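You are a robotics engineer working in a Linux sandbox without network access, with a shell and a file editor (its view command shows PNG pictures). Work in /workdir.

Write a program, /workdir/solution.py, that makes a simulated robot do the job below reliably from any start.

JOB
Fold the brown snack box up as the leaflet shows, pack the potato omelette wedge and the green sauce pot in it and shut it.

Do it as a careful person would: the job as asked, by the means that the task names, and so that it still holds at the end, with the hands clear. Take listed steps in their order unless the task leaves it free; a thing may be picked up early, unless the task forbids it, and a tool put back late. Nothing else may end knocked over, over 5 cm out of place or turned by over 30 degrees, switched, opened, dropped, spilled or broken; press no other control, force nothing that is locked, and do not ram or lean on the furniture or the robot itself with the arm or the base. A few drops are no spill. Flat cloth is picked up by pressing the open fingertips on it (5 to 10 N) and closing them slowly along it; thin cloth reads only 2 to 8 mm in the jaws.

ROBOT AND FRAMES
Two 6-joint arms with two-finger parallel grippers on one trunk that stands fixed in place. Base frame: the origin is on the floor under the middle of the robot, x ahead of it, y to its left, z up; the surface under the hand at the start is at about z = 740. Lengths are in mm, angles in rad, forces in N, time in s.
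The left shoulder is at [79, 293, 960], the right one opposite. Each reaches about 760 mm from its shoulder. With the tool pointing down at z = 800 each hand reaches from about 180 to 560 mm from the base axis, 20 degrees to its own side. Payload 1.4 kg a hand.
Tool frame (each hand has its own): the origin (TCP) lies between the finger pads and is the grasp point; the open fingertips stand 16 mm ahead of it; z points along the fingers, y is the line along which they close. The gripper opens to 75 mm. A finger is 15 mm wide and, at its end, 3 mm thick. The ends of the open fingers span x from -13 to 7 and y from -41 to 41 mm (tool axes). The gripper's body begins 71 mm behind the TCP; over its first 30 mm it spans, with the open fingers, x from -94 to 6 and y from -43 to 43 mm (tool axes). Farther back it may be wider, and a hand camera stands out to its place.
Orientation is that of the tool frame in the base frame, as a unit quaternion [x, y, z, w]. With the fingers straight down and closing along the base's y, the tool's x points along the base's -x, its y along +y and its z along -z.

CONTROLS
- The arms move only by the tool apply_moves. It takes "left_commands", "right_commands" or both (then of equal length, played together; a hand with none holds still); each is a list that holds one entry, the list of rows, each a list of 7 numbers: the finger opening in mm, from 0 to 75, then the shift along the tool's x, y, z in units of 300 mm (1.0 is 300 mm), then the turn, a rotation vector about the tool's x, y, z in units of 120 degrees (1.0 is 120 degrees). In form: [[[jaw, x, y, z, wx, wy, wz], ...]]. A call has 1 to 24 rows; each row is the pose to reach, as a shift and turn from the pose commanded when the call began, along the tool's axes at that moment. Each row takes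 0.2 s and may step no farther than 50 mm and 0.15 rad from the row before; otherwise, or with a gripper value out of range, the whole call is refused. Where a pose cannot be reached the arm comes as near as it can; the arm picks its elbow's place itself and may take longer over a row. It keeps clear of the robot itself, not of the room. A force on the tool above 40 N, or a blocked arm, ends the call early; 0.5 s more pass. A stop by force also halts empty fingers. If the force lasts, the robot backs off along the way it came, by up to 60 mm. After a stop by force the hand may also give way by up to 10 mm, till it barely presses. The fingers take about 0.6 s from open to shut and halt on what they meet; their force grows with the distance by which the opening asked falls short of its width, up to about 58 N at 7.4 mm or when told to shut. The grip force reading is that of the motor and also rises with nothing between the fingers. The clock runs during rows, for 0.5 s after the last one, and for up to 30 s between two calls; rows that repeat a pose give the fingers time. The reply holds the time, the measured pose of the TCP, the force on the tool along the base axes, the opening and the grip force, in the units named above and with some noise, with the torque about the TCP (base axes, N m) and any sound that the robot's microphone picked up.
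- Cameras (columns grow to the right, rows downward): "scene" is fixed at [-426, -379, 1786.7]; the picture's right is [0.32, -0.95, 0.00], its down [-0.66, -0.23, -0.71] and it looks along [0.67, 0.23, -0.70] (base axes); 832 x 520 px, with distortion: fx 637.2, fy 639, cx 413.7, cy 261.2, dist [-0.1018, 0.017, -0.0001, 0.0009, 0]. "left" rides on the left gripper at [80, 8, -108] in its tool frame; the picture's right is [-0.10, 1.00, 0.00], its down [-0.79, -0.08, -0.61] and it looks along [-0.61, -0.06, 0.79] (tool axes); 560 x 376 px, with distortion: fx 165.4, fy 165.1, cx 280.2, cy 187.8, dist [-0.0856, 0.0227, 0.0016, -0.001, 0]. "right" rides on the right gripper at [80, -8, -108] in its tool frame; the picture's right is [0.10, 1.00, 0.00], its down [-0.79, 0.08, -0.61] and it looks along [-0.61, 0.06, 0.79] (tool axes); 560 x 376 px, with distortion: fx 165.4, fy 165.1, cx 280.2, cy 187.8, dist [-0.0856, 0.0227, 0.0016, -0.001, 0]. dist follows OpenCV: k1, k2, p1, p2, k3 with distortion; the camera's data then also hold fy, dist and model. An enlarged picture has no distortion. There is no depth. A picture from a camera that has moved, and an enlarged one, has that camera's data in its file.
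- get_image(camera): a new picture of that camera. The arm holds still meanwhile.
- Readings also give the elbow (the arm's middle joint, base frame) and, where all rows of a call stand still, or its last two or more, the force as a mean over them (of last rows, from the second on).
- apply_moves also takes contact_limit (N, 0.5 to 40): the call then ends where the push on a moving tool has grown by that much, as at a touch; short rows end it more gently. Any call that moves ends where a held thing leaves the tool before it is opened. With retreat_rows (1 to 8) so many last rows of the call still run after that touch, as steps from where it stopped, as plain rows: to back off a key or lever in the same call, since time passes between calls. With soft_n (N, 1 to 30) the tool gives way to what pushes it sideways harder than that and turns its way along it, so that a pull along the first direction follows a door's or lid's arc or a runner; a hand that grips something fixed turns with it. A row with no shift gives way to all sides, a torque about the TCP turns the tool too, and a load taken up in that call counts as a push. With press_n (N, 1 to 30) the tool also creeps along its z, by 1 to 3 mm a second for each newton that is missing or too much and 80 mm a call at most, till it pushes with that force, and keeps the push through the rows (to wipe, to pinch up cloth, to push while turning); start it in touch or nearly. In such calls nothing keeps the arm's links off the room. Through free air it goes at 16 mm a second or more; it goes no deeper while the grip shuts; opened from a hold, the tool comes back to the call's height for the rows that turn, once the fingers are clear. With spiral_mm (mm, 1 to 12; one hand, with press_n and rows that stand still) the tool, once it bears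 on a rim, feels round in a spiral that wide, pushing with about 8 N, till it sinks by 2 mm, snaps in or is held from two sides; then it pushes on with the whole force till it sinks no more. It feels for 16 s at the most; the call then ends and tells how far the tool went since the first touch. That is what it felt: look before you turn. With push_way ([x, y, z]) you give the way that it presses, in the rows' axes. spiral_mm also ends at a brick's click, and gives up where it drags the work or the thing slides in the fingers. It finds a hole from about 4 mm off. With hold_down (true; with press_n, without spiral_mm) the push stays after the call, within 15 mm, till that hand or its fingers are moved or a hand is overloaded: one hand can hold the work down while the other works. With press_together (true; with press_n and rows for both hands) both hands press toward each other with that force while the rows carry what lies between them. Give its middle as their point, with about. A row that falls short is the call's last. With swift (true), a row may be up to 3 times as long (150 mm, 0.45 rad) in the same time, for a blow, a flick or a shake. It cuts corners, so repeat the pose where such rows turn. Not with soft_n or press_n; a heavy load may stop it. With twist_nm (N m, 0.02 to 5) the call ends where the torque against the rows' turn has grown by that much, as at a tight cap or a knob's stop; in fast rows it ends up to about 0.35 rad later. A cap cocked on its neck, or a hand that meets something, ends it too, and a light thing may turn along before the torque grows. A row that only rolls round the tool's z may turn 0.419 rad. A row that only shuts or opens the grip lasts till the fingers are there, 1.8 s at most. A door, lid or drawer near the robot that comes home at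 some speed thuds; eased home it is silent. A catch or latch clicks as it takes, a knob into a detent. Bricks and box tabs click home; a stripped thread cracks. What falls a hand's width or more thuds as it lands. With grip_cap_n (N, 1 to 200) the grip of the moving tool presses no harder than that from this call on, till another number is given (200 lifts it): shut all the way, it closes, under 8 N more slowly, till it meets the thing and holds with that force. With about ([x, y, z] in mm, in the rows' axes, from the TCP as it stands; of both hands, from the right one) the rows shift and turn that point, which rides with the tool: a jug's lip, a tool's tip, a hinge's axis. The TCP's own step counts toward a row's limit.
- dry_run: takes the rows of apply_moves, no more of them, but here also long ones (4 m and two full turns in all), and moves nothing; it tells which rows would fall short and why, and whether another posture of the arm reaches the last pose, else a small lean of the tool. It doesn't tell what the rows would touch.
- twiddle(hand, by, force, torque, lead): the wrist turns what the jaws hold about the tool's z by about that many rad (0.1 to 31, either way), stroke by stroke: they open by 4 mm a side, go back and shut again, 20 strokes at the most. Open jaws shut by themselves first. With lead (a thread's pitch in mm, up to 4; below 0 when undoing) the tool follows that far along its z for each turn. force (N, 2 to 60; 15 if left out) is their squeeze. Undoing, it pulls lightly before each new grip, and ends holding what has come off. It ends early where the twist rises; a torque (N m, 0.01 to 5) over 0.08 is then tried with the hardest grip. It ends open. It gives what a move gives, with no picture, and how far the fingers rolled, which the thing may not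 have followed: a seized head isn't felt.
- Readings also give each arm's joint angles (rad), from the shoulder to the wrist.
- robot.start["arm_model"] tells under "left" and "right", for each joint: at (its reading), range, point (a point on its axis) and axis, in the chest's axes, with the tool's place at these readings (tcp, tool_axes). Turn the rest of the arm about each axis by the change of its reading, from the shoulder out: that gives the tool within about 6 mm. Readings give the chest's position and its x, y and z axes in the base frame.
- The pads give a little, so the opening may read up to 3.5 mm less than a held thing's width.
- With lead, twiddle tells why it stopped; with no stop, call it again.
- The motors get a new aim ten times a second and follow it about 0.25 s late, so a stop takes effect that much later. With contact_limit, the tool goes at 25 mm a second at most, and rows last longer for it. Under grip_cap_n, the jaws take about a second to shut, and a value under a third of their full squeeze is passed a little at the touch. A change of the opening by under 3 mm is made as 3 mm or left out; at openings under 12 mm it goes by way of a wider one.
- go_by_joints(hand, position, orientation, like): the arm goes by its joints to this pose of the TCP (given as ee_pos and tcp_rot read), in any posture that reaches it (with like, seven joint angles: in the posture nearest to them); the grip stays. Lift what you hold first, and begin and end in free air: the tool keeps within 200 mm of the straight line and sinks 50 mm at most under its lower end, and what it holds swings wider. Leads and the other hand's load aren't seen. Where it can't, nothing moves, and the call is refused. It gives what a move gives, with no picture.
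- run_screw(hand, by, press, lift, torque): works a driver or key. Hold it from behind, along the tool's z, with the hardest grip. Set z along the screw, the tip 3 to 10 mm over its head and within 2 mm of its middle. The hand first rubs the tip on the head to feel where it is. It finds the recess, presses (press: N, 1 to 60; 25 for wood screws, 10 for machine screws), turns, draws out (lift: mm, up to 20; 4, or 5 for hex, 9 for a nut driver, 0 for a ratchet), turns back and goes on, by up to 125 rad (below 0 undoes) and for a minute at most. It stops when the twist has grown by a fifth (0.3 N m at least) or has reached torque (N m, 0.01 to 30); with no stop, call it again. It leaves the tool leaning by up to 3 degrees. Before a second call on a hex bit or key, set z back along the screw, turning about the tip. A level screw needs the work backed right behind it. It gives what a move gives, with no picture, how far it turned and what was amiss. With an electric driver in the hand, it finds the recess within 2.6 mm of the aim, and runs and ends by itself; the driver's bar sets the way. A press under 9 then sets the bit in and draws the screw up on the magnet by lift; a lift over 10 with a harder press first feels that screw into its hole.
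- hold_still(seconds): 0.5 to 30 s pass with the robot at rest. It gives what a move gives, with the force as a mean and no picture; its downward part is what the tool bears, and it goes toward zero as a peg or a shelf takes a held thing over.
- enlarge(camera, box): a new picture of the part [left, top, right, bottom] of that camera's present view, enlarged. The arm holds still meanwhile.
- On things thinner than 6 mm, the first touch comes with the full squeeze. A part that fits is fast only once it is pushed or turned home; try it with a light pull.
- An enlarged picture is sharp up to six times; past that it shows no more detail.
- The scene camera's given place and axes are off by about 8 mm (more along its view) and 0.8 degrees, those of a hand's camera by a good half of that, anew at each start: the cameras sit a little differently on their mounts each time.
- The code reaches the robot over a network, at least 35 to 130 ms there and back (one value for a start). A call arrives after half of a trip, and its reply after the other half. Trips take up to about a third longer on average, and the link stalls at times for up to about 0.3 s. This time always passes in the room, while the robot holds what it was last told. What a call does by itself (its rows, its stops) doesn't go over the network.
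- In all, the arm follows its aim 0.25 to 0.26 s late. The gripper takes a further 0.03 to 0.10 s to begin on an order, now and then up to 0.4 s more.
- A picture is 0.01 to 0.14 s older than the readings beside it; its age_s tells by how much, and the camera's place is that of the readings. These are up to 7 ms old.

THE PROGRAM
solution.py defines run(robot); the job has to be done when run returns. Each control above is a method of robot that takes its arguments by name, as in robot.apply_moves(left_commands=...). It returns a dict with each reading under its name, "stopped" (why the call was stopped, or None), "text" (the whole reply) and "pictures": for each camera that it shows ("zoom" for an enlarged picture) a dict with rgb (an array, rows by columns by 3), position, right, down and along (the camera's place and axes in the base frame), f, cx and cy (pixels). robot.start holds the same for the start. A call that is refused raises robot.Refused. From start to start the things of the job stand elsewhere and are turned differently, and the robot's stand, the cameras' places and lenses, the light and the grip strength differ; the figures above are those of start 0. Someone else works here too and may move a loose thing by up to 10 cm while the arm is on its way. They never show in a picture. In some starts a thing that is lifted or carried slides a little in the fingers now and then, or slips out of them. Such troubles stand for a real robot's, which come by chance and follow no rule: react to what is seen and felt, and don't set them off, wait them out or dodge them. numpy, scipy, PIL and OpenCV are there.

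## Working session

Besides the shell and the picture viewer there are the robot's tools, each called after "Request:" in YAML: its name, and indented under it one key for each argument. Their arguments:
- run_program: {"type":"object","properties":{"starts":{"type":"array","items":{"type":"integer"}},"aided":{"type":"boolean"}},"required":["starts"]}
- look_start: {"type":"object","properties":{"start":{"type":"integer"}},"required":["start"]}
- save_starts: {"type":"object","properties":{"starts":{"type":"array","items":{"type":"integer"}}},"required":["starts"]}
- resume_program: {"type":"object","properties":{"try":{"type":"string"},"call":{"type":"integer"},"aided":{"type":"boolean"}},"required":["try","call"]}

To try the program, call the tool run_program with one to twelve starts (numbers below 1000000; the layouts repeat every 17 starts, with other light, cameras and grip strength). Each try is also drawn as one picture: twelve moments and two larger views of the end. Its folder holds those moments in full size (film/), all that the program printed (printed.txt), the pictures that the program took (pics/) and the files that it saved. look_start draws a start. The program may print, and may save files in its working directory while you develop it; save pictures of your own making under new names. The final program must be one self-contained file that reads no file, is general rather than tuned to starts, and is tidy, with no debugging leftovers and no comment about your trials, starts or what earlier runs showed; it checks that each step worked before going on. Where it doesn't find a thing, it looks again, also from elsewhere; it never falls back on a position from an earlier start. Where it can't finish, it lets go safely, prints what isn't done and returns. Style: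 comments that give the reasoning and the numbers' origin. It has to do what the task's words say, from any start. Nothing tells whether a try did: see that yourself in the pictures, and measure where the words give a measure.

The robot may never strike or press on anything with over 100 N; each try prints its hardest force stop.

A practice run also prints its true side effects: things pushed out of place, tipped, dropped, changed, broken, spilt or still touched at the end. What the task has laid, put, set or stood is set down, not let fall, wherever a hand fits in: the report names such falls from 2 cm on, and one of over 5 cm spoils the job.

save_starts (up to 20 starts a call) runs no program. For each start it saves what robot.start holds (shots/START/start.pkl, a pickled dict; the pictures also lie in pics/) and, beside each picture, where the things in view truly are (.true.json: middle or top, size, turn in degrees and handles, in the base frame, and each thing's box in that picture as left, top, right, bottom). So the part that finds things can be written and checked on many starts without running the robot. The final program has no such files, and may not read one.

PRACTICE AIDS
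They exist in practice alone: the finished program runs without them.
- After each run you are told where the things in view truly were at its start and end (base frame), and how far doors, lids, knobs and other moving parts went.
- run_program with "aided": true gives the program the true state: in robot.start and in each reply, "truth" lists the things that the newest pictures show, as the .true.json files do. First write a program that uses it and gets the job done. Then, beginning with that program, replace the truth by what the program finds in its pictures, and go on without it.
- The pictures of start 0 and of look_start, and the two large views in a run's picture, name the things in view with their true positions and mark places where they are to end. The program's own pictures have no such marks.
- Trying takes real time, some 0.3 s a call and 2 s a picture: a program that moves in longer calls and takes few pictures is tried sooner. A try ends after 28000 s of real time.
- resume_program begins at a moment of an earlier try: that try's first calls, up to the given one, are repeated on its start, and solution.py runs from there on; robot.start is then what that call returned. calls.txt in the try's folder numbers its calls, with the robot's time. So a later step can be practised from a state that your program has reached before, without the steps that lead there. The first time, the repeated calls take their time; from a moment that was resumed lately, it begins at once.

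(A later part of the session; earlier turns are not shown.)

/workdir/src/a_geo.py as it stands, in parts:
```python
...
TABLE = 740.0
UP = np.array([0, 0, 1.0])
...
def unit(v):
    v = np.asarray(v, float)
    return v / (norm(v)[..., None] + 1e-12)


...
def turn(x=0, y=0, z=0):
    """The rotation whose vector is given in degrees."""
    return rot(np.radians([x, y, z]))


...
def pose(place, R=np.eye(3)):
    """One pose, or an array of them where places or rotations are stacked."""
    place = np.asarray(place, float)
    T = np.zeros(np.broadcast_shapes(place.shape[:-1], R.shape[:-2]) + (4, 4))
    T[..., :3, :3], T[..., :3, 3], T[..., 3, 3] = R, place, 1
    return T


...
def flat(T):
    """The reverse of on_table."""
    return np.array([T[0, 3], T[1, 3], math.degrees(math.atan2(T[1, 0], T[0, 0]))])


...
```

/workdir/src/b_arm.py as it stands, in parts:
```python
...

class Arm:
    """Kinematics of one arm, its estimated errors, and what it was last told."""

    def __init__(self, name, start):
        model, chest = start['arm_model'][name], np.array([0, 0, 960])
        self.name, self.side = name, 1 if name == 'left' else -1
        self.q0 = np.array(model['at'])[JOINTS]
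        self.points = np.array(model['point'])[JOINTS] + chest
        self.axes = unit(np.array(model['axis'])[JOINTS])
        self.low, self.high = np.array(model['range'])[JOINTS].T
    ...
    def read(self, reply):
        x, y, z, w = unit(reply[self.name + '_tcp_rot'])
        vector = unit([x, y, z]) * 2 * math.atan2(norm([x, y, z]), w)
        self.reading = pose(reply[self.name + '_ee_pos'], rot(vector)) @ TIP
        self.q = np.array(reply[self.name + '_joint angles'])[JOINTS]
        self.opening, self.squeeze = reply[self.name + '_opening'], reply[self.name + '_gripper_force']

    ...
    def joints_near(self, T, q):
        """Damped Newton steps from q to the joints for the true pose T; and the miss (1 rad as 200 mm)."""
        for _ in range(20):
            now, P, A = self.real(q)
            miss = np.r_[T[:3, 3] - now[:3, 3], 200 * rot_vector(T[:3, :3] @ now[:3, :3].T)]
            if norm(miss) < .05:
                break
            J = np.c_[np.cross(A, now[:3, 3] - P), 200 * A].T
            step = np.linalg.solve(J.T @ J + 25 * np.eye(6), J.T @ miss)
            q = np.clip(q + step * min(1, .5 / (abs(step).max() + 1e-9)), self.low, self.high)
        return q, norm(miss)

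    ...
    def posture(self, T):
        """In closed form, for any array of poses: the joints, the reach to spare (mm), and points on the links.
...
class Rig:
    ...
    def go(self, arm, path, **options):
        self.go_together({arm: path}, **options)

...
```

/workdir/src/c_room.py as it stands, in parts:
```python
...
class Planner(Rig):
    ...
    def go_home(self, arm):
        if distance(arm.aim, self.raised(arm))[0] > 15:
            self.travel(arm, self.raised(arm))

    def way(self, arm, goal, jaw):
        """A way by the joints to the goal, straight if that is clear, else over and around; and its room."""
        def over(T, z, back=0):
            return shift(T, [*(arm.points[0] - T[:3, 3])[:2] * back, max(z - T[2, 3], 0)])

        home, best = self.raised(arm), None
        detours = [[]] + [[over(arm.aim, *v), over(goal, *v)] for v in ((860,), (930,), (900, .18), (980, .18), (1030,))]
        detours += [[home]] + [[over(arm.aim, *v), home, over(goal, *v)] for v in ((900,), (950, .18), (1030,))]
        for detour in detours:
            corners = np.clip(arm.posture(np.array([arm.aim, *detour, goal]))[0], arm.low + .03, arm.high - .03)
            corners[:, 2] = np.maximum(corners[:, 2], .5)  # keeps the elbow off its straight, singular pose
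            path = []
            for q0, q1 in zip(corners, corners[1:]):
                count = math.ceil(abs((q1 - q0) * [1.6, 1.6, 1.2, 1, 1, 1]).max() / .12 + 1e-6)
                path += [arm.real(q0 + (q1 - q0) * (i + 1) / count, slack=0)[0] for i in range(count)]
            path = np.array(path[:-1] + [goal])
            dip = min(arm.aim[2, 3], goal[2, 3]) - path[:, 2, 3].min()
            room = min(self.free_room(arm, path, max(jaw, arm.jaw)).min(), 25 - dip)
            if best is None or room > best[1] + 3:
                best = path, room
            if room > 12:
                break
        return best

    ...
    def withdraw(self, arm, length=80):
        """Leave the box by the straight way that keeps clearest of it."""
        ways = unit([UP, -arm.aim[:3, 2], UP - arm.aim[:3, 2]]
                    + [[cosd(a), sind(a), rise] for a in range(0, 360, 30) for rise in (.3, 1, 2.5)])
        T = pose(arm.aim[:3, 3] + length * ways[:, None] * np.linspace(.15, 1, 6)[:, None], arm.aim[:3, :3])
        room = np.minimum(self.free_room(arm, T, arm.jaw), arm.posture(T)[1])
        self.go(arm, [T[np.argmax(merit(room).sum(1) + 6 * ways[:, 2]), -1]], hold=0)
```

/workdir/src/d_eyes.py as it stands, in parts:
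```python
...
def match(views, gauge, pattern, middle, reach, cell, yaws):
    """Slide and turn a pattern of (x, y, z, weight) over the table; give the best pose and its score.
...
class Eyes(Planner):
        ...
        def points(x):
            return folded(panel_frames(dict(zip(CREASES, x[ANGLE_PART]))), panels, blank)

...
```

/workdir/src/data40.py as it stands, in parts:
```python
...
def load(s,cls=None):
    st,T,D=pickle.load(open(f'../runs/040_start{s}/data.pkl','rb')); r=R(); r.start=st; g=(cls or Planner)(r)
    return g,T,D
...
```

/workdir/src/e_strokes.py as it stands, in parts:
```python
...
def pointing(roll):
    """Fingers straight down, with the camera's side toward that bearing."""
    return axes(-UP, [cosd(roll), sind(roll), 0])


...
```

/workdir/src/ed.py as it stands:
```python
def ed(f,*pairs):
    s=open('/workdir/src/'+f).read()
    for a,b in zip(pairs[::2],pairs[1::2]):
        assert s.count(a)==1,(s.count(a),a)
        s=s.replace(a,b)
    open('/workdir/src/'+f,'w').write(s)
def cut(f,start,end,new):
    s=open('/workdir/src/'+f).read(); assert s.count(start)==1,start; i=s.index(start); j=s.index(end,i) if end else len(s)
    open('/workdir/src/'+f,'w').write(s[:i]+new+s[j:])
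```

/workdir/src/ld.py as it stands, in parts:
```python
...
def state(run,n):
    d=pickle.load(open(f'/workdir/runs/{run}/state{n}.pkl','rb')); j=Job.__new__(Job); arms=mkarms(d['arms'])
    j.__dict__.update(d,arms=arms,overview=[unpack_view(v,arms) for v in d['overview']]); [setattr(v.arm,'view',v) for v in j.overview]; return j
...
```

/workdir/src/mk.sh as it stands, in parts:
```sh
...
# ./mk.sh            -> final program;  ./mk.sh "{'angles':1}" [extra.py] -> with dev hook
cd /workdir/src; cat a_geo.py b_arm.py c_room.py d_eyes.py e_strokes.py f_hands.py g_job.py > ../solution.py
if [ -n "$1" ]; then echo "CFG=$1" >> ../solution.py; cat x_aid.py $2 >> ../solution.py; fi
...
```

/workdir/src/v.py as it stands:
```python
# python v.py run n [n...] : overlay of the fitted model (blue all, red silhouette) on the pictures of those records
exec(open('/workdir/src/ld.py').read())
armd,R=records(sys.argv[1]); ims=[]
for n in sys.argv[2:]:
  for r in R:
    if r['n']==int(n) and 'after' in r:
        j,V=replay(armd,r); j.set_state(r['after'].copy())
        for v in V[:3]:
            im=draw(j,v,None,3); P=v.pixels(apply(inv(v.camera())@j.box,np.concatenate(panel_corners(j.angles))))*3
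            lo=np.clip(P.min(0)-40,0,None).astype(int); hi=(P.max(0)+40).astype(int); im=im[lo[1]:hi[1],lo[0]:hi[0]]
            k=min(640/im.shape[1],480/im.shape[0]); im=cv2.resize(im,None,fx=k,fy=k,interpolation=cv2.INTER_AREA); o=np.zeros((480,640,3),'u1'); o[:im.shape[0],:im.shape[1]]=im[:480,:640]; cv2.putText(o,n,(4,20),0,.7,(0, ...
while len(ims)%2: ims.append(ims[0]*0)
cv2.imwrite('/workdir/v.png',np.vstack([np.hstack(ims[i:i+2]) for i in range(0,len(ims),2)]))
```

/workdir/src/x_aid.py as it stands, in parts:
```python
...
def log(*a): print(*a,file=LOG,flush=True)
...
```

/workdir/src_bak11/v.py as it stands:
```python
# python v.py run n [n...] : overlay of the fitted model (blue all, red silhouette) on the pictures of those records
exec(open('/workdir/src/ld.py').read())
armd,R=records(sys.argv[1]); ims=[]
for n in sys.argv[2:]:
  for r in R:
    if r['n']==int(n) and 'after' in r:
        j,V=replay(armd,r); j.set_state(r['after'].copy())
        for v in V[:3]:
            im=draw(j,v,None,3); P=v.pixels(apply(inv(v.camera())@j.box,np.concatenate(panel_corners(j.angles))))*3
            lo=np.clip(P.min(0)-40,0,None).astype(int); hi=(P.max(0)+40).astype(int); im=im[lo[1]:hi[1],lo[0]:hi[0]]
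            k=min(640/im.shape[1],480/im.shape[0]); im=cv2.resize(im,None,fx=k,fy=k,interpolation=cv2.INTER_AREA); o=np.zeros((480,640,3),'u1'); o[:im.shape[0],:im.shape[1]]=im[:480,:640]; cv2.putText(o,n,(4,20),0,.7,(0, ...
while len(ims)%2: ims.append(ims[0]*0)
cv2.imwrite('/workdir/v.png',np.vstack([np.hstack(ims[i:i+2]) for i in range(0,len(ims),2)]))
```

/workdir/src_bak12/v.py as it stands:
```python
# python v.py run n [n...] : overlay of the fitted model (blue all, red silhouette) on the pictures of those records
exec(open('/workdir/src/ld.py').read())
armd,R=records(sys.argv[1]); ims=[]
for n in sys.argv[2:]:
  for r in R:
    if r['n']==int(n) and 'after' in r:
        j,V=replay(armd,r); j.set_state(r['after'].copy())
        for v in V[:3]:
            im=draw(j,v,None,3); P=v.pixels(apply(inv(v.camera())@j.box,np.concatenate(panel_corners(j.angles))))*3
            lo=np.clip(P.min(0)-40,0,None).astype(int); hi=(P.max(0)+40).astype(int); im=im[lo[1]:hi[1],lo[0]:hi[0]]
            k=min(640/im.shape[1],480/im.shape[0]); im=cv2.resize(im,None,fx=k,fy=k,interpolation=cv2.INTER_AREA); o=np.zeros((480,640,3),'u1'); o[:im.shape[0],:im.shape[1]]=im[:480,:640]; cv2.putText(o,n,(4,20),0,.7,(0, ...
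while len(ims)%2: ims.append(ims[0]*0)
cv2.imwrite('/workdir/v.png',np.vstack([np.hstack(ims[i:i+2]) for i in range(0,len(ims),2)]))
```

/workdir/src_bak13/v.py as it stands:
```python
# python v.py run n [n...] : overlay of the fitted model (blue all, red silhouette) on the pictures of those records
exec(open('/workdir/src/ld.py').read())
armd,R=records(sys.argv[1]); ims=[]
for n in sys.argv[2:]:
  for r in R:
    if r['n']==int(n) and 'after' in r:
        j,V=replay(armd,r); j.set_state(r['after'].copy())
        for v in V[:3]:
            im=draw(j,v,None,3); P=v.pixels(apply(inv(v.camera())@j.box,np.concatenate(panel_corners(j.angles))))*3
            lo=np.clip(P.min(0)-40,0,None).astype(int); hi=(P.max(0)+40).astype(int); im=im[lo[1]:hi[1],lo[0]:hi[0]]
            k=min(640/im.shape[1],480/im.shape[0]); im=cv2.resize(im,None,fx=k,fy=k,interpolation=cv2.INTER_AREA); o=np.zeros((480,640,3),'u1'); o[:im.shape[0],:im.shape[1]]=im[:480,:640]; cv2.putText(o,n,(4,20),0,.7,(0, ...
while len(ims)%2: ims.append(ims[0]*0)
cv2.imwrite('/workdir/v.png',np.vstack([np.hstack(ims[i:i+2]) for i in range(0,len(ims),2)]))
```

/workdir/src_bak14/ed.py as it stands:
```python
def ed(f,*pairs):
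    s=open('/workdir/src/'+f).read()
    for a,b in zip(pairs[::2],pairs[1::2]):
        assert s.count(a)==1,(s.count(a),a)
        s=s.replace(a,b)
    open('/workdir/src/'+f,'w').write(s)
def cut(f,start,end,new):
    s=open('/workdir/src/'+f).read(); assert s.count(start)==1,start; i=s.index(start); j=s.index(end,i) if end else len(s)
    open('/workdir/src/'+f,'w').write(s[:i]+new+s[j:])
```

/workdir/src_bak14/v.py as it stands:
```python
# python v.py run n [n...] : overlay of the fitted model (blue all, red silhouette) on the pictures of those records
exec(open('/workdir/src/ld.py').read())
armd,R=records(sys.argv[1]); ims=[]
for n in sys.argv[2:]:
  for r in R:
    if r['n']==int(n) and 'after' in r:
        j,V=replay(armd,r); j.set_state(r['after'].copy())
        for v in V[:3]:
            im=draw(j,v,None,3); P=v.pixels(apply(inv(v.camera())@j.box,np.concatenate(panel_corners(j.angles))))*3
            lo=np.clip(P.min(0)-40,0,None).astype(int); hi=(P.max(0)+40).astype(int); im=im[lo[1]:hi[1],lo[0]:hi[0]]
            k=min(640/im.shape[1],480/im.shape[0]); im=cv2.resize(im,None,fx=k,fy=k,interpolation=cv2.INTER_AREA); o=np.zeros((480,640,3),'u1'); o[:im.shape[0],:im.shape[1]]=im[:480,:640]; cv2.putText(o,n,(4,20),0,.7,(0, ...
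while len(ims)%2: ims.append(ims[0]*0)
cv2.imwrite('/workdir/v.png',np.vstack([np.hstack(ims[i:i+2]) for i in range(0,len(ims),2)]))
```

Request:
resume_program:
  try: "067_start77"
  call: 415
  aided: true

```text
start 77: the program ran to its end; ended at 1150 s after 121 calls; force stops 0; side effects: none; picture: runs/072_start77/film.png
truly, at the start (base frame, mm): brown snack box middle [354.0, -129.0, 741.0], turned 170.0 degrees; potato omelette wedge middle [604.0, 15.0, 752.0], turned -131.0 degrees; brown snack box inside top [354.0, -130.0, 742.0], turned 170.0 degrees; green sauce pot middle [493.0, 136.0, 752.0], turned -4.0 degrees; brown snack box back wall middle [339.0, -221.0, 741.0], turned to -0.0 degrees (shut 90.0, open 0.0); brown snack box left side wall middle [465.0, -148.0, 741.0], turned to -0.0 degrees (shut 90.0, open 0.0); brown snack box right side wall middle [244.0, -110.0, 741.0], turned to -0.0 degrees (shut 90.0, open 0.0); brown snack box lid middle [324.0, -309.0, 741.0], turned to -0.0 degrees (shut 90.0, open 0.0); brown snack box front wall middle [370.0, -37.0, 741.0], turned to -0.0 degrees (shut 90.0, open 0.0); brown snack box left ear middle [479.0, -60.0, 741.0], turned to -0.0 degrees (shut 90.0, open 0.0); brown snack box wall top middle [376.0, -4.0, 741.0], turned to -0.0 degrees (shut 90.0, open 0.0); leaflet middle [588.0, -264.0, 873.0], turned -125.0 degrees; brown snack box right ear middle [259.0, -23.0, 741.0], turned to -0.0 degrees (shut 90.0, open 0.0); brown snack box inner wall middle [381.0, 28.0, 741.0], turned to -0.0 degrees (shut 90.0, open 0.0); brown snack box lid flap middle [310.0, -393.0, 741.0], turned to 0.0 degrees (shut 90.0, open 0.0)
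truly, at the end (base frame, mm): brown snack box middle [286.0, 4.0, 741.0], turned 172.0 degrees; potato omelette wedge middle [534.0, 37.0, 752.0], turned -137.0 degrees; green sauce pot middle [249.0, 1.0, 754.0], turned -132.0 degrees; brown snack box left side wall middle [366.0, -6.0, 772.0], turned to 89.7 degrees (shut 90.0, open 0.0); brown snack box wall top middle [294.0, 64.0, 803.0], turned to 83.2 degrees (shut 90.0, open 0.0); brown snack box inner wall middle [293.0, 61.0, 773.0], turned to 96.1 degrees (shut 90.0, open 0.0); brown snack box front wall middle [294.0, 66.0, 772.0], turned to 89.6 degrees (shut 90.0, open 0.0); brown snack box lid middle [274.0, -83.0, 855.0], turned to -28.4 degrees (shut 90.0, open 0.0); brown snack box back wall middle [278.0, -57.0, 772.0], turned to 91.1 degrees (shut 90.0, open 0.0); brown snack box lid flap middle [274.0, -84.0, 915.0], turned to 99.9 degrees (shut 90.0, open 0.0); leaflet middle [588.0, -264.0, 873.0], turned -125.0 degrees; brown snack box right ear middle [242.0, 70.0, 772.0], turned to 89.7 degrees (shut 90.0, open 0.0); brown snack box right side wall middle [205.0, 15.0, 772.0], turned to 89.7 degrees (shut 90.0, open 0.0)
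truly, parts that move: brown snack box back wall turns from 90 (shut) to 0 (open) degrees: -0 at the start, -0 to 91.1 on the way, 91.1 at the end; brown snack box left side wall turns from 90 (shut) to 0 (open) degrees: -0 at the start, -0 to 89.7 on the way, 89.7 at the end; brown snack box right side wall turns from 90 (shut) to 0 (open) degrees: -0 at the start, -0 to 89.7 on the way, 89.7 at the end; brown snack box lid turns from 90 (shut) to 0 (open) degrees: -0 at the start, -28.4 to -0 on the way, -28.4 at the end; brown snack box front wall turns from 90 (shut) to 0 (open) degrees: -0 at the start, -0 to 89.6 on the way, 89.6 at the end; brown snack box left ear turns from 90 (shut) to 0 (open) degrees: -0 at the start, -0 to -0 on the way, -0 at the end; brown snack box wall top turns from 90 (shut) to 0 (open) degrees: -0 at the start, -0 to 83.2 on the way, 83.2 at the end; brown snack box right ear turns from 90 (shut) to 0 (open) degrees: -0 at the start, -0 to 89.7 on the way, 89.7 at the end
9 45.4 3.5 3.7 781.0 1
9 46.1 2.9 2.9 781.0 0
10 46.4 1.5 2.4 782.0 1
11 45.4 4.7 5.1 781.0 0
10 45.9 2.8 2.8 780.0 1
9 45.4 3.5 3.6 776.0 1
10 45.4 4.6 4.1 782.0 0
13 45.3 4.3 4.1 783.0 1
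t1150 n536
```

```bash
cd /workdir; grep -n '^==' runs/067_start68/log.txt | cut -c1-50 | tr '\n' ';'; echo; ./lg 067_start68 366 400 150 | grep -v -E 'let_go|withdraw'; ./lg 067_start68 430 440 150;  cat runs/066_start68/printed.txt | uniq -c | head -20; python - <<'E'
import pickle,numpy as np
exec(open('/workdir/src/ld.py').read())
L=pickle.load(open('/workdir/src/lay40.pkl','rb'))
for k,v in L.items(): print(k,flat(v['box']).round(),{n:flat(T).round().tolist() for n,T in v['things'].items()},flat(v['leaflet']).round())
E
```

```text
1:== 0 t0 prepare |  | true ;24:== 62 t118 lift wall+ |  | true ;46:== 92 t200 lift wall+ | wall+=1 | true wall+=1;55:== 106 t239 fold wall+ | wall+=8 | true wall+=7;67:== 123 t282 lift inner | wall+=93 ear+=-19 | tr;76:== 135 t321 lift wall- | wall+=93 ear+=-19 inne;92:== 154 t365 fold wall- | wall+=93 wall-=8 ear+=;104:== 172 t412 fold_ear ear+ | wall+=93 wall-=91 ;118:== 194 t467 fold_ear ear- | wall+=89 wall-=91 ;132:== 215 t521 fold_front | wall+=89 wall-=89 ear;169:== 262 t624 lift flap | wall+=90 wall-=90 ear+;178:== 273 t656 lift flap | wall+=90 wall-=90 ear+;187:== 283 t688 fold flap | wall+=91 wall-=91 ear+;199:== 301 t740 raise_lid | wall+=91 wall-=91 ear+;233:== 348 t860 pack pot | wall+=92 wall-=90 ear+=;249:== 367 t908 pack wedge | wall+=92 wall-=90 ear;267:== 399 t963 pack wedge | wall+=92 wall-=90 ear;285:== 430 t1015 pack wedge | wall+=92 wall-=90 ea;303:== 461 t1066 pack wedge | wall+=92 wall-=90 ea;319:== 479 t1104 lower_lid | wall+=92 wall-=90 ear;330:== 494 t1138 tuck_flap | wall+=92 wall-=90 ear;339:== 506 t1173 tuck_flap | wall+=92 wall-=89 ear;349:== 523 t1202 press_lid | wall+=92 wall-=89 ear;358:== 535 t1253 None | wall+=91 wall-=89 ear+=87 ;362:== 539 t1260 None | wall+=91 wall-=89 ear+=87 ;
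 367 see [] 1 100/117 [370.4 -33.5 -20.1] [375 -35 -20] 
 367 pot 0.81 [329.9 -39.5 0 ] (array([336., -38., 754]), -119)
== 367 t908 pack wedge | wall+=92 wall-=90 ear+=88 ear-=89 front=93 top=88 inner=92 back=93 lid=-31 flap=97
 370 wedge 0.87 [684.5 21.5 -153 ] (array([696., 28., 752]), -152)
 371 take_up r [273 151 44] err [-0 1 2] jaw 73 | [375 -35 -20]
 372 wedge 0.82 [684.5 21.5 -153 ] (array([696., 28., 752]), -152)
 373 take_up r [269 148 4] err [-4 -2 -4] jaw 73 | [375 -35 -20]
 374 take_up r [271 151 6] err [-2 0 -2] jaw 53 | [375 -35 -20]
 375 take_up r [271 151 5] err [-2 0 -3] jaw 45 | [375 -35 -20]
 376 take_up r [267 146 12] err [-6 -4 -12] jaw 45 | [375 -35 -20]
 377 take_up r [270 147 98] err [-3 -4 -11] jaw 45 | [375 -35 -20]
 RECOVER
 379 hands_off r [271 149 5] err [-2 -1 -3] jaw 45 | [375 -35 -20]
 380 release_load r [271 149 5] err [-2 -1 -3] jaw 55 | [375 -35 -20]
 381 release_load r [272 149 104] err [-1 -1 -4] jaw 55 | [375 -35 -20]
 399 see [] 6 1208/1367 [369 -35.8 -20.3] [375 -35 -20] 
 399 wedge 0.60 [676 20 -159] (array([695., 26., 752]), -152)
== 399 t963 pack wedge | wall+=92 wall-=90 ear+=88 ear-=89 front=93 top=88 inner=92 back=93 lid=-30 flap=97
 430 see [] 6 1218/1359 [369.1 -35.2 -20.3] [375 -34 -20] 
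 430 wedge 0.62 [672 24 -159] (array([692., 31., 752]), -156)
== 430 t1015 pack wedge | wall+=92 wall-=90 ear+=88 ear-=89 front=93 top=88 inner=92 back=93 lid=-30 flap=97
 432 wedge 0.85 [676.5 25.5 -156 ] (array([692., 31., 752]), -156)
 433 take_up l [270 154 47] err [-0 -1 5] jaw 75 | [375 -34 -20]
 434 wedge 0.71 [679.5 27 -159 ] (array([692., 31., 752]), -156)
 435 take_up l [269 159 8] err [-3 2 -1] jaw 75 | [375 -34 -20]
 436 take_up l [269 160 7] err [-3 3 -1] jaw 53 | [375 -34 -20]
 437 take_up l [269 160 6] err [-3 3 -2] jaw 45 | [375 -34 -20]
 438 take_up l [263 160 7] err [-8 4 -17] jaw 44 | [375 -34 -20]
 439 take_up l [269 160 100] err [-3 3 -8] jaw 44 | [375 -34 -20]
 RECOVER
      1 lift wall+: a move fell short (stopped in row 14 (right hand): the force on the tool passed its limit at 40 N (the readings are from after the stop))
      1 lift wall-: a move fell short (stopped in row 15 (right hand): the force on the tool passed its limit at 40 N (the readings are from after the stop))
      1 pack wedge: the right hand has no clear way
      1 pack wedge: the wedge is not where it was
      2 pack wedge: the right hand cannot reach its way
     15 recover: the right hand has no clear way
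      1 Not done: the wedge is not packed, the lid is not shut
0 [400. -16. -41.] {'pot': [532.0, 132.0, 0.0], 'wedge': [676.0, 24.0, -156.0]} [ 438. -354. -131.]
1 [ 303. -105.  -69.] {'pot': [440.0, 64.0, 0.0], 'wedge': [560.0, 44.0, 42.0]} [ 403. -361. -137.]
2 [ 467. -155.    8.] {'pot': [440.0, 64.0, 0.0], 'wedge': [560.0, 144.0, 123.0]} [ 802. -144.  -98.]
3 [342. -60. -61.] {'pot': [404.0, 92.0, 0.0], 'wedge': [568.0, -8.0, 90.0]} [ 417. -396. -134.]
5 [ 437. -143.  -75.] {'pot': [636.0, 192.0, 0.0], 'wedge': [700.0, -64.0, -147.0]} [ 564. -298. -146.]
7 [ 391. -200.  -18.] {'pot': [432.0, 80.0, 0.0], 'wedge': [480.0, 212.0, 57.0]} [ 683. -186. -110.]
9 [ 355. -132.  -10.] {'pot': [496.0, 132.0, 0.0], 'wedge': [596.0, 4.0, -132.0]} [ 508. -214. -125.]
11 [ 346. -170.  -29.] {'pot': [352.0, 32.0, 0.0], 'wedge': [572.0, -108.0, 84.0]} [ 375. -389. -146.]
12 [ 258. -148.  -79.] {'pot': [344.0, 100.0, 0.0], 'wedge': [600.0, 32.0, 180.0]} [ 431. -312. -119.]
13 [331. -86. -44.] {'pot': [696.0, 96.0, 0.0], 'wedge': [524.0, 88.0, 15.0]} [ 396. -382. -155.]
14 [ 398. -208.  -35.] {'pot': [388.0, 168.0, 0.0], 'wedge': [568.0, 116.0, 57.0]} [ 599. -207.  -83.]
15 [386. -56. -26.] {'pot': [620.0, -80.0, 0.0], 'wedge': [496.0, 204.0, 96.0]} [ 417. -368. -134.]
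4 [ 395. -249.  -48.] {'pot': [412.0, 72.0, 0.0], 'wedge': [584.0, -12.0, -108.0]} [ 557. -340. -137.]
6 [ 429. -130.  -12.] {'pot': [680.0, -60.0, 0.0], 'wedge': [712.0, 76.0, -57.0]} [ 606. -340. -131.]
8 [ 434. -108.   -3.] {'pot': [396.0, 128.0, 0.0], 'wedge': [544.0, 152.0, -171.0]} [ 690. -340. -101.]
10 [ 412. -144.  -29.] {'pot': [468.0, 136.0, 0.0], 'wedge': [648.0, 100.0, 42.0]} [ 599. -298. -137.]
16 [448. -51. -15.] {'pot': [636.0, 100.0, 0.0], 'wedge': [536.0, 160.0, -48.0]} [ 529. -284. -140.]
```

```bash
cd /workdir/src; cat > t.py <<'E'
exec(open('/workdir/src/ld.py').read())
j=state('067_start68',367); print(j.arms[0].low,j.arms[0].high)
j.play=lambda *a:None
res=collections.Counter()
for arm in j.arms:
  home=arm.aim,arm.q_aim
  for ex in (-10,0,5,10,20):
    for z in (5,40,100):
      for le in (36,50):
       for roll in (0,180):
        d=unit((np.array([684,21,0])-arm.points[0])*[1,1,0]); R=turn(z=math.degrees(math.atan2(d[1],d[0])))@turn(y=-le)@pointing(roll+20)
        rs=np.arange(400,800.); T=pose(arm.points[0]*[1,1,0]+rs[:,None]*d+(TABLE+z)*UP,R); sp=arm.posture(T)[1]
        if sp.max()<20: res['x']+=1; continue
        k=np.flatnonzero(sp>0)[-1]; T0=T[k-40]; arm.aim=T0; arm.q_aim=arm.posture(T0)[0]; j.things={}
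        for what,f in (('out',lambda:j.go(arm,[T[k+ex]])),('withdraw',lambda:j.withdraw(arm) if roll==0 else None),('home',lambda:j.go_home(arm))):
            arm.anchored=True
            try: f()
            except Setback as e: res[ex,what,str(e)[-14:]]+=1; break
        else: res[ex,'ok']+=1
  arm.aim,arm.q_aim=home
for k,v in res.items(): print(k,v)
E
OMP_NUM_THREADS=1 python t.py
```

```text
[-2.58 -1.54  0.03 -1.54  0.03 -2.06] [3.02 2.06 3.05 1.54 3.11 2.06]
x 60
(-10, 'ok') 12
(0, 'ok') 12
(5, 'ok') 12
(10, 'home', 's no clear way') 12
(20, 'home', 's no clear way') 9
(20, 'out', ' reach its way') 3
```

```bash
cd /workdir/src; python - <<'E'
from ed import *
ed('b_arm.py',"""            q = np.clip(q + step * min(1, .5 / (abs(step).max() + 1e-9)), self.low, self.high)
""","""            q = np.clip(bent(q + step * min(1, .5 / (abs(step).max() + 1e-9)), .36), self.low, self.high)
""","""class Arm:
""","""def bent(q, least):
    \"\"\"Keep the elbow off its straight, singular pose at 0.24 rad; shoulder and wrist make up for that.\"\"\"
    return q + np.maximum(least - q[..., 2:3], 0) * [0, -.5, 1, -.5, 0, 0]


class Arm:
""")
ed('c_room.py',"""            corners = np.clip(arm.posture(np.array([arm.aim, *detour, goal]))[0], arm.low + .03, arm.high - .03)
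            corners[:, 2] = np.maximum(corners[:, 2], .5)  # keeps the elbow off its straight, singular pose
""","""            corners = arm.posture(np.array([arm.aim, *detour, goal]))[0]
            corners = np.clip(bent(corners, .5), arm.low + .03, arm.high - .03)
""")
E
sed -i 's/for ex in (-10,0,5,10,20)/for ex in (-10,0,5,10,20,30)/; s/pointing(roll+20)/pointing(roll+20+70*(le==36))/' t.py; OMP_NUM_THREADS=1 python t.py
```

```text
[-2.58 -1.54  0.03 -1.54  0.03 -2.06] [3.02 2.06 3.05 1.54 3.11 2.06]
(-10, 'ok') 18
x 36
(0, 'ok') 18
(5, 'ok') 18
(10, 'ok') 18
(20, 'ok') 18
(30, 'ok') 18
```

```bash
cd /workdir; ./lg 067_start68 479 540 175; ./lg 067_start77 470 500 175
```

```text
 479 see [] 1 125/158 [372.1 -35.3 -21 ] [377 -36 -20] 
 479 wedge 0.80 [394.6 -35.3 -168 ] (array([409., -31., 754]), -169)
== 479 t1104 lower_lid | wall+=92 wall-=90 ear+=88 ear-=89 front=93 top=87 inner=92 back=92 lid=-30 flap=97
 plan left room 22 cpu 0 z[0.4 -0.6 -0.7]x[-0.9 -0.5 0 ] z[0.5 0.7 -0.5]x[-0.9 0.4 -0.3]
 481 see [] 1 190/211 [371.2 -37.2 -20.4] [377 -36 -20] 
 482 lower_lid l [-2 65 50] err [-2 0 -0] jaw 0 | [376 -38 -19]
 484 see [] 1 123/215 [372.4 -38.8 -20.2] [376 -38 -19] 
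 485 lower_lid r [-4 -95 149] err [-4 -0 -6] jaw 29 | lid=-25 flap=138 [379 -39 -18]
 487 lower_lid r [-7 -14 132] err [-7 -17 -4] jaw 29 | lid=23 flap=142 [380 -39 -17]
 488 lower_lid r [-27 11 178] err [1 -2 -5] jaw 29 | flap=104 [374 -39 -22]
 489 lower_lid l [-1 105 69] err [-1 1 -1] jaw 0 | [374 -39 -22]
 494 see ['back', 'lid', 'flap'] 2 307/386 [368.9 -39.9 -22.5] [374 -39 -22] 
 494 see ['back', 'lid', 'flap'] 2 313/401 [368.5 -40.2 -22.7] [374 -39 -22] 
== 494 t1138 tuck_flap | wall+=92 wall-=90 ear+=88 ear-=89 front=93 top=87 inner=92 back=92 lid=20 flap=104
 plan left room 48 cpu 0 z[0.5 0.2 -0.9]x[-0.9 0.1 -0.5]
 497 see [] 1 158/226 [368.9 -39.8 -22.3] [374 -39 -22] 
 498 tuck_flap l [-1 -11 148] err [-1 3 1] jaw 25 | back=88 flap=134 [380 -28 -23]
 500 tuck_flap l [-1 37 77] err [-1 2 1] jaw 23 | lid=72 back=91 flap=150 [382 -25 -23]
 501 tuck_flap l [0 44 85] err [0 2 -4] jaw 50 | back=90 flap=115 [380 -27 -22]
 502 tuck_flap l [-23 69 116] err [-0 1 -2] jaw 50 | flap=103 [380 -27 -22]
 506 see ['back', 'lid'] 2 149/393 [369.3 -39.4 -22.6] [380 -27 -22] {'lid': '31/72', 'back': '83/90'} 
 506 see ['back', 'lid'] 2 154/392 [369.3 -39.4 -22.6] [380 -27 -22] {'lid': '31/72', 'back': '83/90'} 
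== 506 t1173 tuck_flap | wall+=92 wall-=89 ear+=88 ear-=89 front=92 top=87 inner=92 back=83 lid=31 flap=105
 plan left room 48 cpu 0 z[0.5 0.1 -0.9]x[-0.9 0.1 -0.5]
 508 see [] 1 138/272 [424.9 -39.9 -22.6] [380 -27 -22] {'lid': '30/72', 'back': '84/90'} 
 RECOVER
 523 see [] 6 616/1161 [375.4 -27.1 -22.6] [380 -27 -22] {'lid': '30/72', 'back': '83/90'} 
 523 see [] 6 605/1148 [375.3 -27.1 -22.6] [380 -27 -22] {'lid': '30/72', 'back': '83/90'} 
 523 see ['back', 'lid', 'flap'] 6 1179/1217 [375.1 -27 -22.7] [380 -27 -22] {'flap': '111/103'} 
 523 see [] 6 0/0 [80 -184 90] [380 -27 -22] {'lid': '30/72', 'back': '83/90'} 
 523 see ['back', 'lid', 'flap'] 6 0/0 [80 -184 90] [380 -27 -22] {'lid': '32/72', 'back': '84/90'} 
 523 see ['back', 'lid', 'flap'] 6 0/0 [80 -184 90] [380 -27 -22] {'lid': '32/72', 'back': '84/90'} 
== 523 t1202 press_lid | wall+=92 wall-=89 ear+=88 ear-=89 front=92 top=87 inner=92 back=91 lid=74 flap=110
 plan right room 21 cpu 0 z[0 0 -1]x[-1 0 0]
 525 see [] 1 168/171 [373.9 -26.5 -22.7] [380 -27 -22] {'flap': '109/103'} 
 526 press_lid r [1 26 98] err [1 0 1] jaw 0 | [380 -27 -22]
 527 press_lid r [-0 29 62] err [-0 -0 2] jaw 0 | lid=88 front=90 [380 -27 -22]
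 528 press_lid r [0 28 56] err [0 -1 -4] jaw 0 | lid=92 [380 -27 -22]
 529 let_up r [-1 27 62] err [-1 -1 -2] jaw 0 | [380 -27 -22]
 530 withdraw r [0 28 143] err [0 0 -2] jaw 0 | [380 -27 -22]
 535 see ['back', 'lid'] 2 467/493 [374.6 -26.9 -22.5] [380 -27 -22] {'flap': '109/103'} 
== 535 t1253 None | wall+=91 wall-=89 ear+=87 ear-=87 front=91 top=86 inner=92 back=91 lid=88 flap=109
 536 let_go l [-30 155 63] err [2 0 0] jaw 0 | [380 -27 -22]
 537 let_go l [-30 155 63] err [1 0 0] jaw 16 | [380 -27 -22]
 538 withdraw l [-89 163 116] err [-1 1 -3] jaw 16 | [380 -27 -22]
== 539 t1260 None | wall+=91 wall-=89 ear+=87 ear-=87 front=91 top=86 inner=92 back=91 lid=88 flap=109
 470 see ['back', 'lid'] 2 285/402 [391.2 -57.5 -26.8] [387 -53 -27] {'top': '88/82', 'inner': '92/97'} 
 470 see ['back', 'lid'] 2 301/420 [392.3 -54.7 -26.7] [387 -53 -27] {'top': '88/82', 'inner': '92/97'} 
== 470 t1109 press_lid | wall+=92 wall-=90 ear+=89 ear-=90 front=92 top=88 inner=92 back=90 lid=75 flap=105
 plan right room 23 cpu 0 z[0 0 -1]x[-1 0 0]
 472 see [] 1 218/228 [392.7 -54.5 -27.2] [387 -53 -27] {'top': '87/82', 'inner': '92/97'} 
 473 press_lid r [-1 24 100] err [-1 0 2] jaw 0 | [387 -53 -27]
 474 press_lid r [-1 27 64] err [-1 -0 3] jaw 0 | lid=88 front=90 [387 -53 -27]
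 475 press_lid r [-2 27 61] err [-0 -0 0] jaw 0 | lid=89 [387 -53 -27]
 476 let_up r [-2 27 67] err [-0 0 -2] jaw 0 | [387 -53 -27]
 477 withdraw r [-19 0 141] err [-2 -2 -2] jaw 0 | [387 -53 -27]
 483 see ['back', 'lid'] 2 435/522 [393.8 -55 -27.2] [387 -53 -27] {'top': '87/82', 'inner': '92/97'} 
== 483 t1137 press_lid | wall+=91 wall-=90 ear+=89 ear-=89 front=92 top=87 inner=92 back=88 lid=88 flap=105
 plan right room 24 cpu 0 z[0 0 -1]x[-1 0 0]
 485 see [] 1 191/198 [392.7 -54.5 -27.3] [387 -53 -27] {'top': '87/82', 'inner': '92/97'} 
 486 press_lid r [1 26 78] err [1 -0 -0] jaw 0 | [387 -53 -27]
 487 press_lid r [-2 24 61] err [-2 -2 0] jaw 0 | [387 -53 -27]
 488 let_up r [-4 21 65] err [-1 -3 -4] jaw 0 | [387 -53 -27]
 489 withdraw r [-19 -2 144] err [-1 -1 1] jaw 0 | [387 -53 -27]
 495 see ['back', 'lid'] 2 448/485 [393.6 -55.2 -27.2] [387 -53 -27] {'top': '87/82', 'inner': '92/97'} 
== 495 t1160 None | wall+=92 wall-=89 ear+=89 ear-=89 front=92 top=87 inner=92 back=89 lid=91 flap=105
 496 let_go r [-109 47 79] err [-0 -0 -4] jaw 0 | [387 -53 -27]
 497 let_go r [-109 48 79] err [-0 0 -4] jaw 16 | [387 -53 -27]
 498 withdraw r [-109 48 160] err [0 0 -3] jaw 16 | [387 -53 -27]
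== 499 t1168 None | wall+=92 wall-=89 ear+=89 ear-=89 front=92 top=87 inner=92 back=89 lid=91 flap=105
```

```bash
cd /workdir/src; cat ev.py; cat > t.py <<'E'
import re,glob,collections
rows=[]
for f in sorted(glob.glob('/workdir/runs/06[2-7]_*/log.txt')):
    last={}
    for l in open(f):
        m=re.match(r"\s+(\d+) see \[('.*?)\] (\d) (\d+)/(\d+) (.*)",l)
        if m:
            names=eval('['+m[2]+']'); bad={n:abs(int(a)-int(b)) for n,a,b in re.findall(r"'([\w+-]+)': '(-?\d+)/(-?\d+)'",m[6]) if n in names}
            r=(int(m[4])/max(1,int(m[5])),f.split('/')[-2],m[1],names,m[3],m[4],m[5],bad)
            if m[1] not in last or r[0]>last[m[1]][0]: last[m[1]]=r
    rows+=last.values()
rows.sort(key=lambda r:r[0]); print(len(rows))
for r in rows:
    if r[0]<.68 or max(r[7].values(),default=0)>9: print(f'{r[0]:.2f}',*r[1:])
E
python t.py
```

```text
from ld import *
for run in sorted(sum([glob.glob(f'/workdir/runs/{r}_*') for r in sys.argv[1:]],[])):
    run=run.split('/')[-1]; armd,R=records(run)
    for r in R:
        if not r.get('ranges'): continue
        j,V=replay(armd,{**r,'x':r['after']}); old={n:j.angles[n]-r['A'][n] for n in r['ranges'] if n in r['A']}
        if max(map(abs,old.values()),default=0)>5.5:
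            j,V=replay(armd,r); rg={n:(a,min(b,108) if n=='flap' else b) for n,(a,b) in r['ranges'].items()}; j.angles['flap']=min(j.angles['flap'],104); t=time.time(); q=j.measure(V,rg)
            print(run[-2:],r['n'],r['step'],'%d/%d'%tuple(r['r']),'>%d/%d'%tuple(q),*[f"{n}{r['A'][n]:.0f}:{e:+.0f}>{j.angles[n]-r['A'][n]:+.0f}" for n,e in old.items()],'%.0fs'%(time.time()-t),flush=True)
425
0.36 062_start20 586 ['back', 'lid'] 2 156 434 {'back': 4, 'lid': 5}
0.36 062_start19 452 ['back', 'lid'] 2 145 401 {'back': 15, 'lid': 16}
0.39 067_start68 506 ['back', 'lid'] 2 154 392 {'lid': 41, 'back': 7}
0.50 062_start24 383 ['back', 'lid', 'flap'] 2 171 341 {'back': 12, 'lid': 19, 'flap': 7}
0.51 063_start57 314 ['back', 'lid', 'flap'] 2 176 348 {'back': 10, 'lid': 14, 'flap': 7}
0.51 062_start19 468 ['back', 'lid'] 2 255 500 {}
0.54 062_start26 319 ['back', 'lid', 'flap'] 2 145 270 {}
0.56 062_start18 345 ['back', 'lid', 'flap'] 2 206 371 {'back': 7, 'lid': 15, 'flap': 29}
0.56 063_start67 331 ['back', 'lid', 'flap'] 2 212 380 {}
0.57 062_start49 290 ['back', 'lid', 'flap'] 2 221 388 {}
0.58 062_start31 339 ['back', 'lid', 'flap'] 2 203 349 {}
0.59 067_start77 357 ['back', 'lid', 'flap'] 2 237 405 {}
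0.59 063_start51 381 ['back', 'lid', 'flap'] 2 230 387 {}
0.61 063_start63 337 ['back', 'lid', 'flap'] 2 179 293 {}
0.61 063_start56 300 ['back', 'lid', 'flap'] 2 219 357 {}
0.62 062_start38 408 ['back', 'lid', 'flap'] 2 221 359 {}
0.62 063_start54 315 ['back', 'lid', 'flap'] 2 224 362 {}
0.63 062_start49 371 ['back', 'lid', 'flap'] 2 245 388 {}
0.64 062_start19 331 ['back', 'lid', 'flap'] 2 264 413 {}
0.64 063_start58 330 ['back', 'lid', 'flap'] 2 251 392 {}
0.64 062_start38 528 ['back', 'lid'] 2 243 379 {}
0.64 067_start72 397 ['back', 'lid', 'flap'] 2 249 387 {}
0.66 062_start26 400 ['back', 'lid'] 2 284 430 {'lid': 13}
0.66 062_start26 332 ['back', 'lid', 'flap'] 2 415 628 {}
0.67 067_start68 333 ['back', 'lid', 'flap'] 2 239 358 {}
0.67 063_start61 314 ['back', 'lid', 'flap'] 2 233 348 {}
0.67 063_start63 352 ['back', 'lid', 'flap'] 2 334 495 {}
0.69 062_start18 314 ['flap'] 2 251 366 {'flap': 29}
0.76 063_start57 405 ['back', 'lid', 'flap'] 2 380 500 {'lid': 11}
0.79 062_start49 381 ['back', 'lid'] 2 247 313 {'back': 12, 'lid': 12}
0.81 063_start61 271 ['flap'] 1 222 273 {'flap': 18}
0.83 063_start67 288 ['flap'] 1 226 271 {'flap': 24}
0.85 062_start18 212 ['wall+', 'ear+'] 2 198 232 {'ear+': 36}
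0.88 062_start31 204 ['wall+', 'ear+'] 2 352 399 {'ear+': 10}
0.89 062_start38 269 ['wall+', 'ear+'] 2 199 224 {'ear+': 26}
0.90 067_start72 230 ['wall+', 'ear+'] 2 196 217 {'ear+': 11}
```

```bash
cd /workdir/src; python v.py 067_start68 506; python - <<'E'
import cv2
a=cv2.imread('/workdir/v.png')[:480]; cv2.imwrite('/workdir/v2.png',a)
E
python v.py 062_start19 452; python - <<'E'
import cv2,numpy as np
a=cv2.imread('/workdir/v.png')[:480]; cv2.imwrite('/workdir/v.png',np.vstack([cv2.imread('/workdir/v2.png'),a]))
E
../lg 062_start19 440 470 150 | grep -v let_
```

```text
 440 see ['back', 'lid', 'flap'] 2 353/491 [437.2 -65.7 -12.6] [436 -64 -13] 
== 440 t1044 tuck_flap | wall+=92 wall-=89 ear+=89 ear-=90 front=92 top=88 inner=92 back=91 lid=27 flap=106
 plan left room 25 cpu 0 z[0.5 0.1 -0.9]x[-0.9 0.1 -0.5]
 442 see [] 1 244/284 [435.8 -65.8 -13.4] [436 -64 -13] 
 443 tuck_flap l [-0 -7 145] err [-0 2 3] jaw 25 | back=89 flap=135 [440 -54 -14]
 444 tuck_flap l [0 34 78] err [0 2 1] jaw 24 | back=91 lid=72 flap=146 [440 -52 -14]
 445 tuck_flap l [-2 42 85] err [-2 3 -5] jaw 50 | flap=112 [439 -53 -14]
 446 tuck_flap l [-22 67 116] err [0 1 -2] jaw 50 | flap=103 [439 -53 -14]
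 452 see ['back', 'lid'] 2 145/401 [439.5 -53.9 -13 ] [439 -53 -14] {'back': '76/91', 'lid': '88/72'} 
== 452 t1083 press_lid | wall+=92 wall-=89 ear+=89 ear-=90 front=92 top=88 inner=92 back=76 lid=88 flap=106
 plan right room 34 cpu 0 z[0 0 -1]x[-0.5 0.9 0 ]
 455 see [] 1 99/170 [439.2 -55.4 -13.9] [439 -53 -14] {'back': '76/91', 'lid': '88/72'} 
 456 press_lid r [-1 9 99] err [-1 -0 1] jaw 0 | [439 -53 -14]
 457 press_lid r [-1 13 62] err [-1 -0 3] jaw 0 | front=90 lid=88 [439 -53 -14]
 458 press_lid r [-0 31 62] err [1 3 3] jaw 0 | [444 -36 -14]
 459 press_lid r [-0 30 62] err [1 3 3] jaw 0 | [444 -36 -14]
 460 press_lid r [-1 30 61] err [0 3 2] jaw 0 | [444 -36 -14]
 462 withdraw r [6 0 140] err [-0 -1 -3] jaw 0 | [444 -36 -14]
 468 see ['back', 'lid'] 2 255/500 [440.8 -49.8 -14.2] [444 -36 -14] 
== 468 t1119 None | wall+=90 wall-=89 ear+=90 ear-=90 front=92 top=88 inner=92 back=94 lid=85 flap=106
 470 withdraw r [-109 41 161] err [-0 0 -2] jaw 16 | [444 -36 -14]
```

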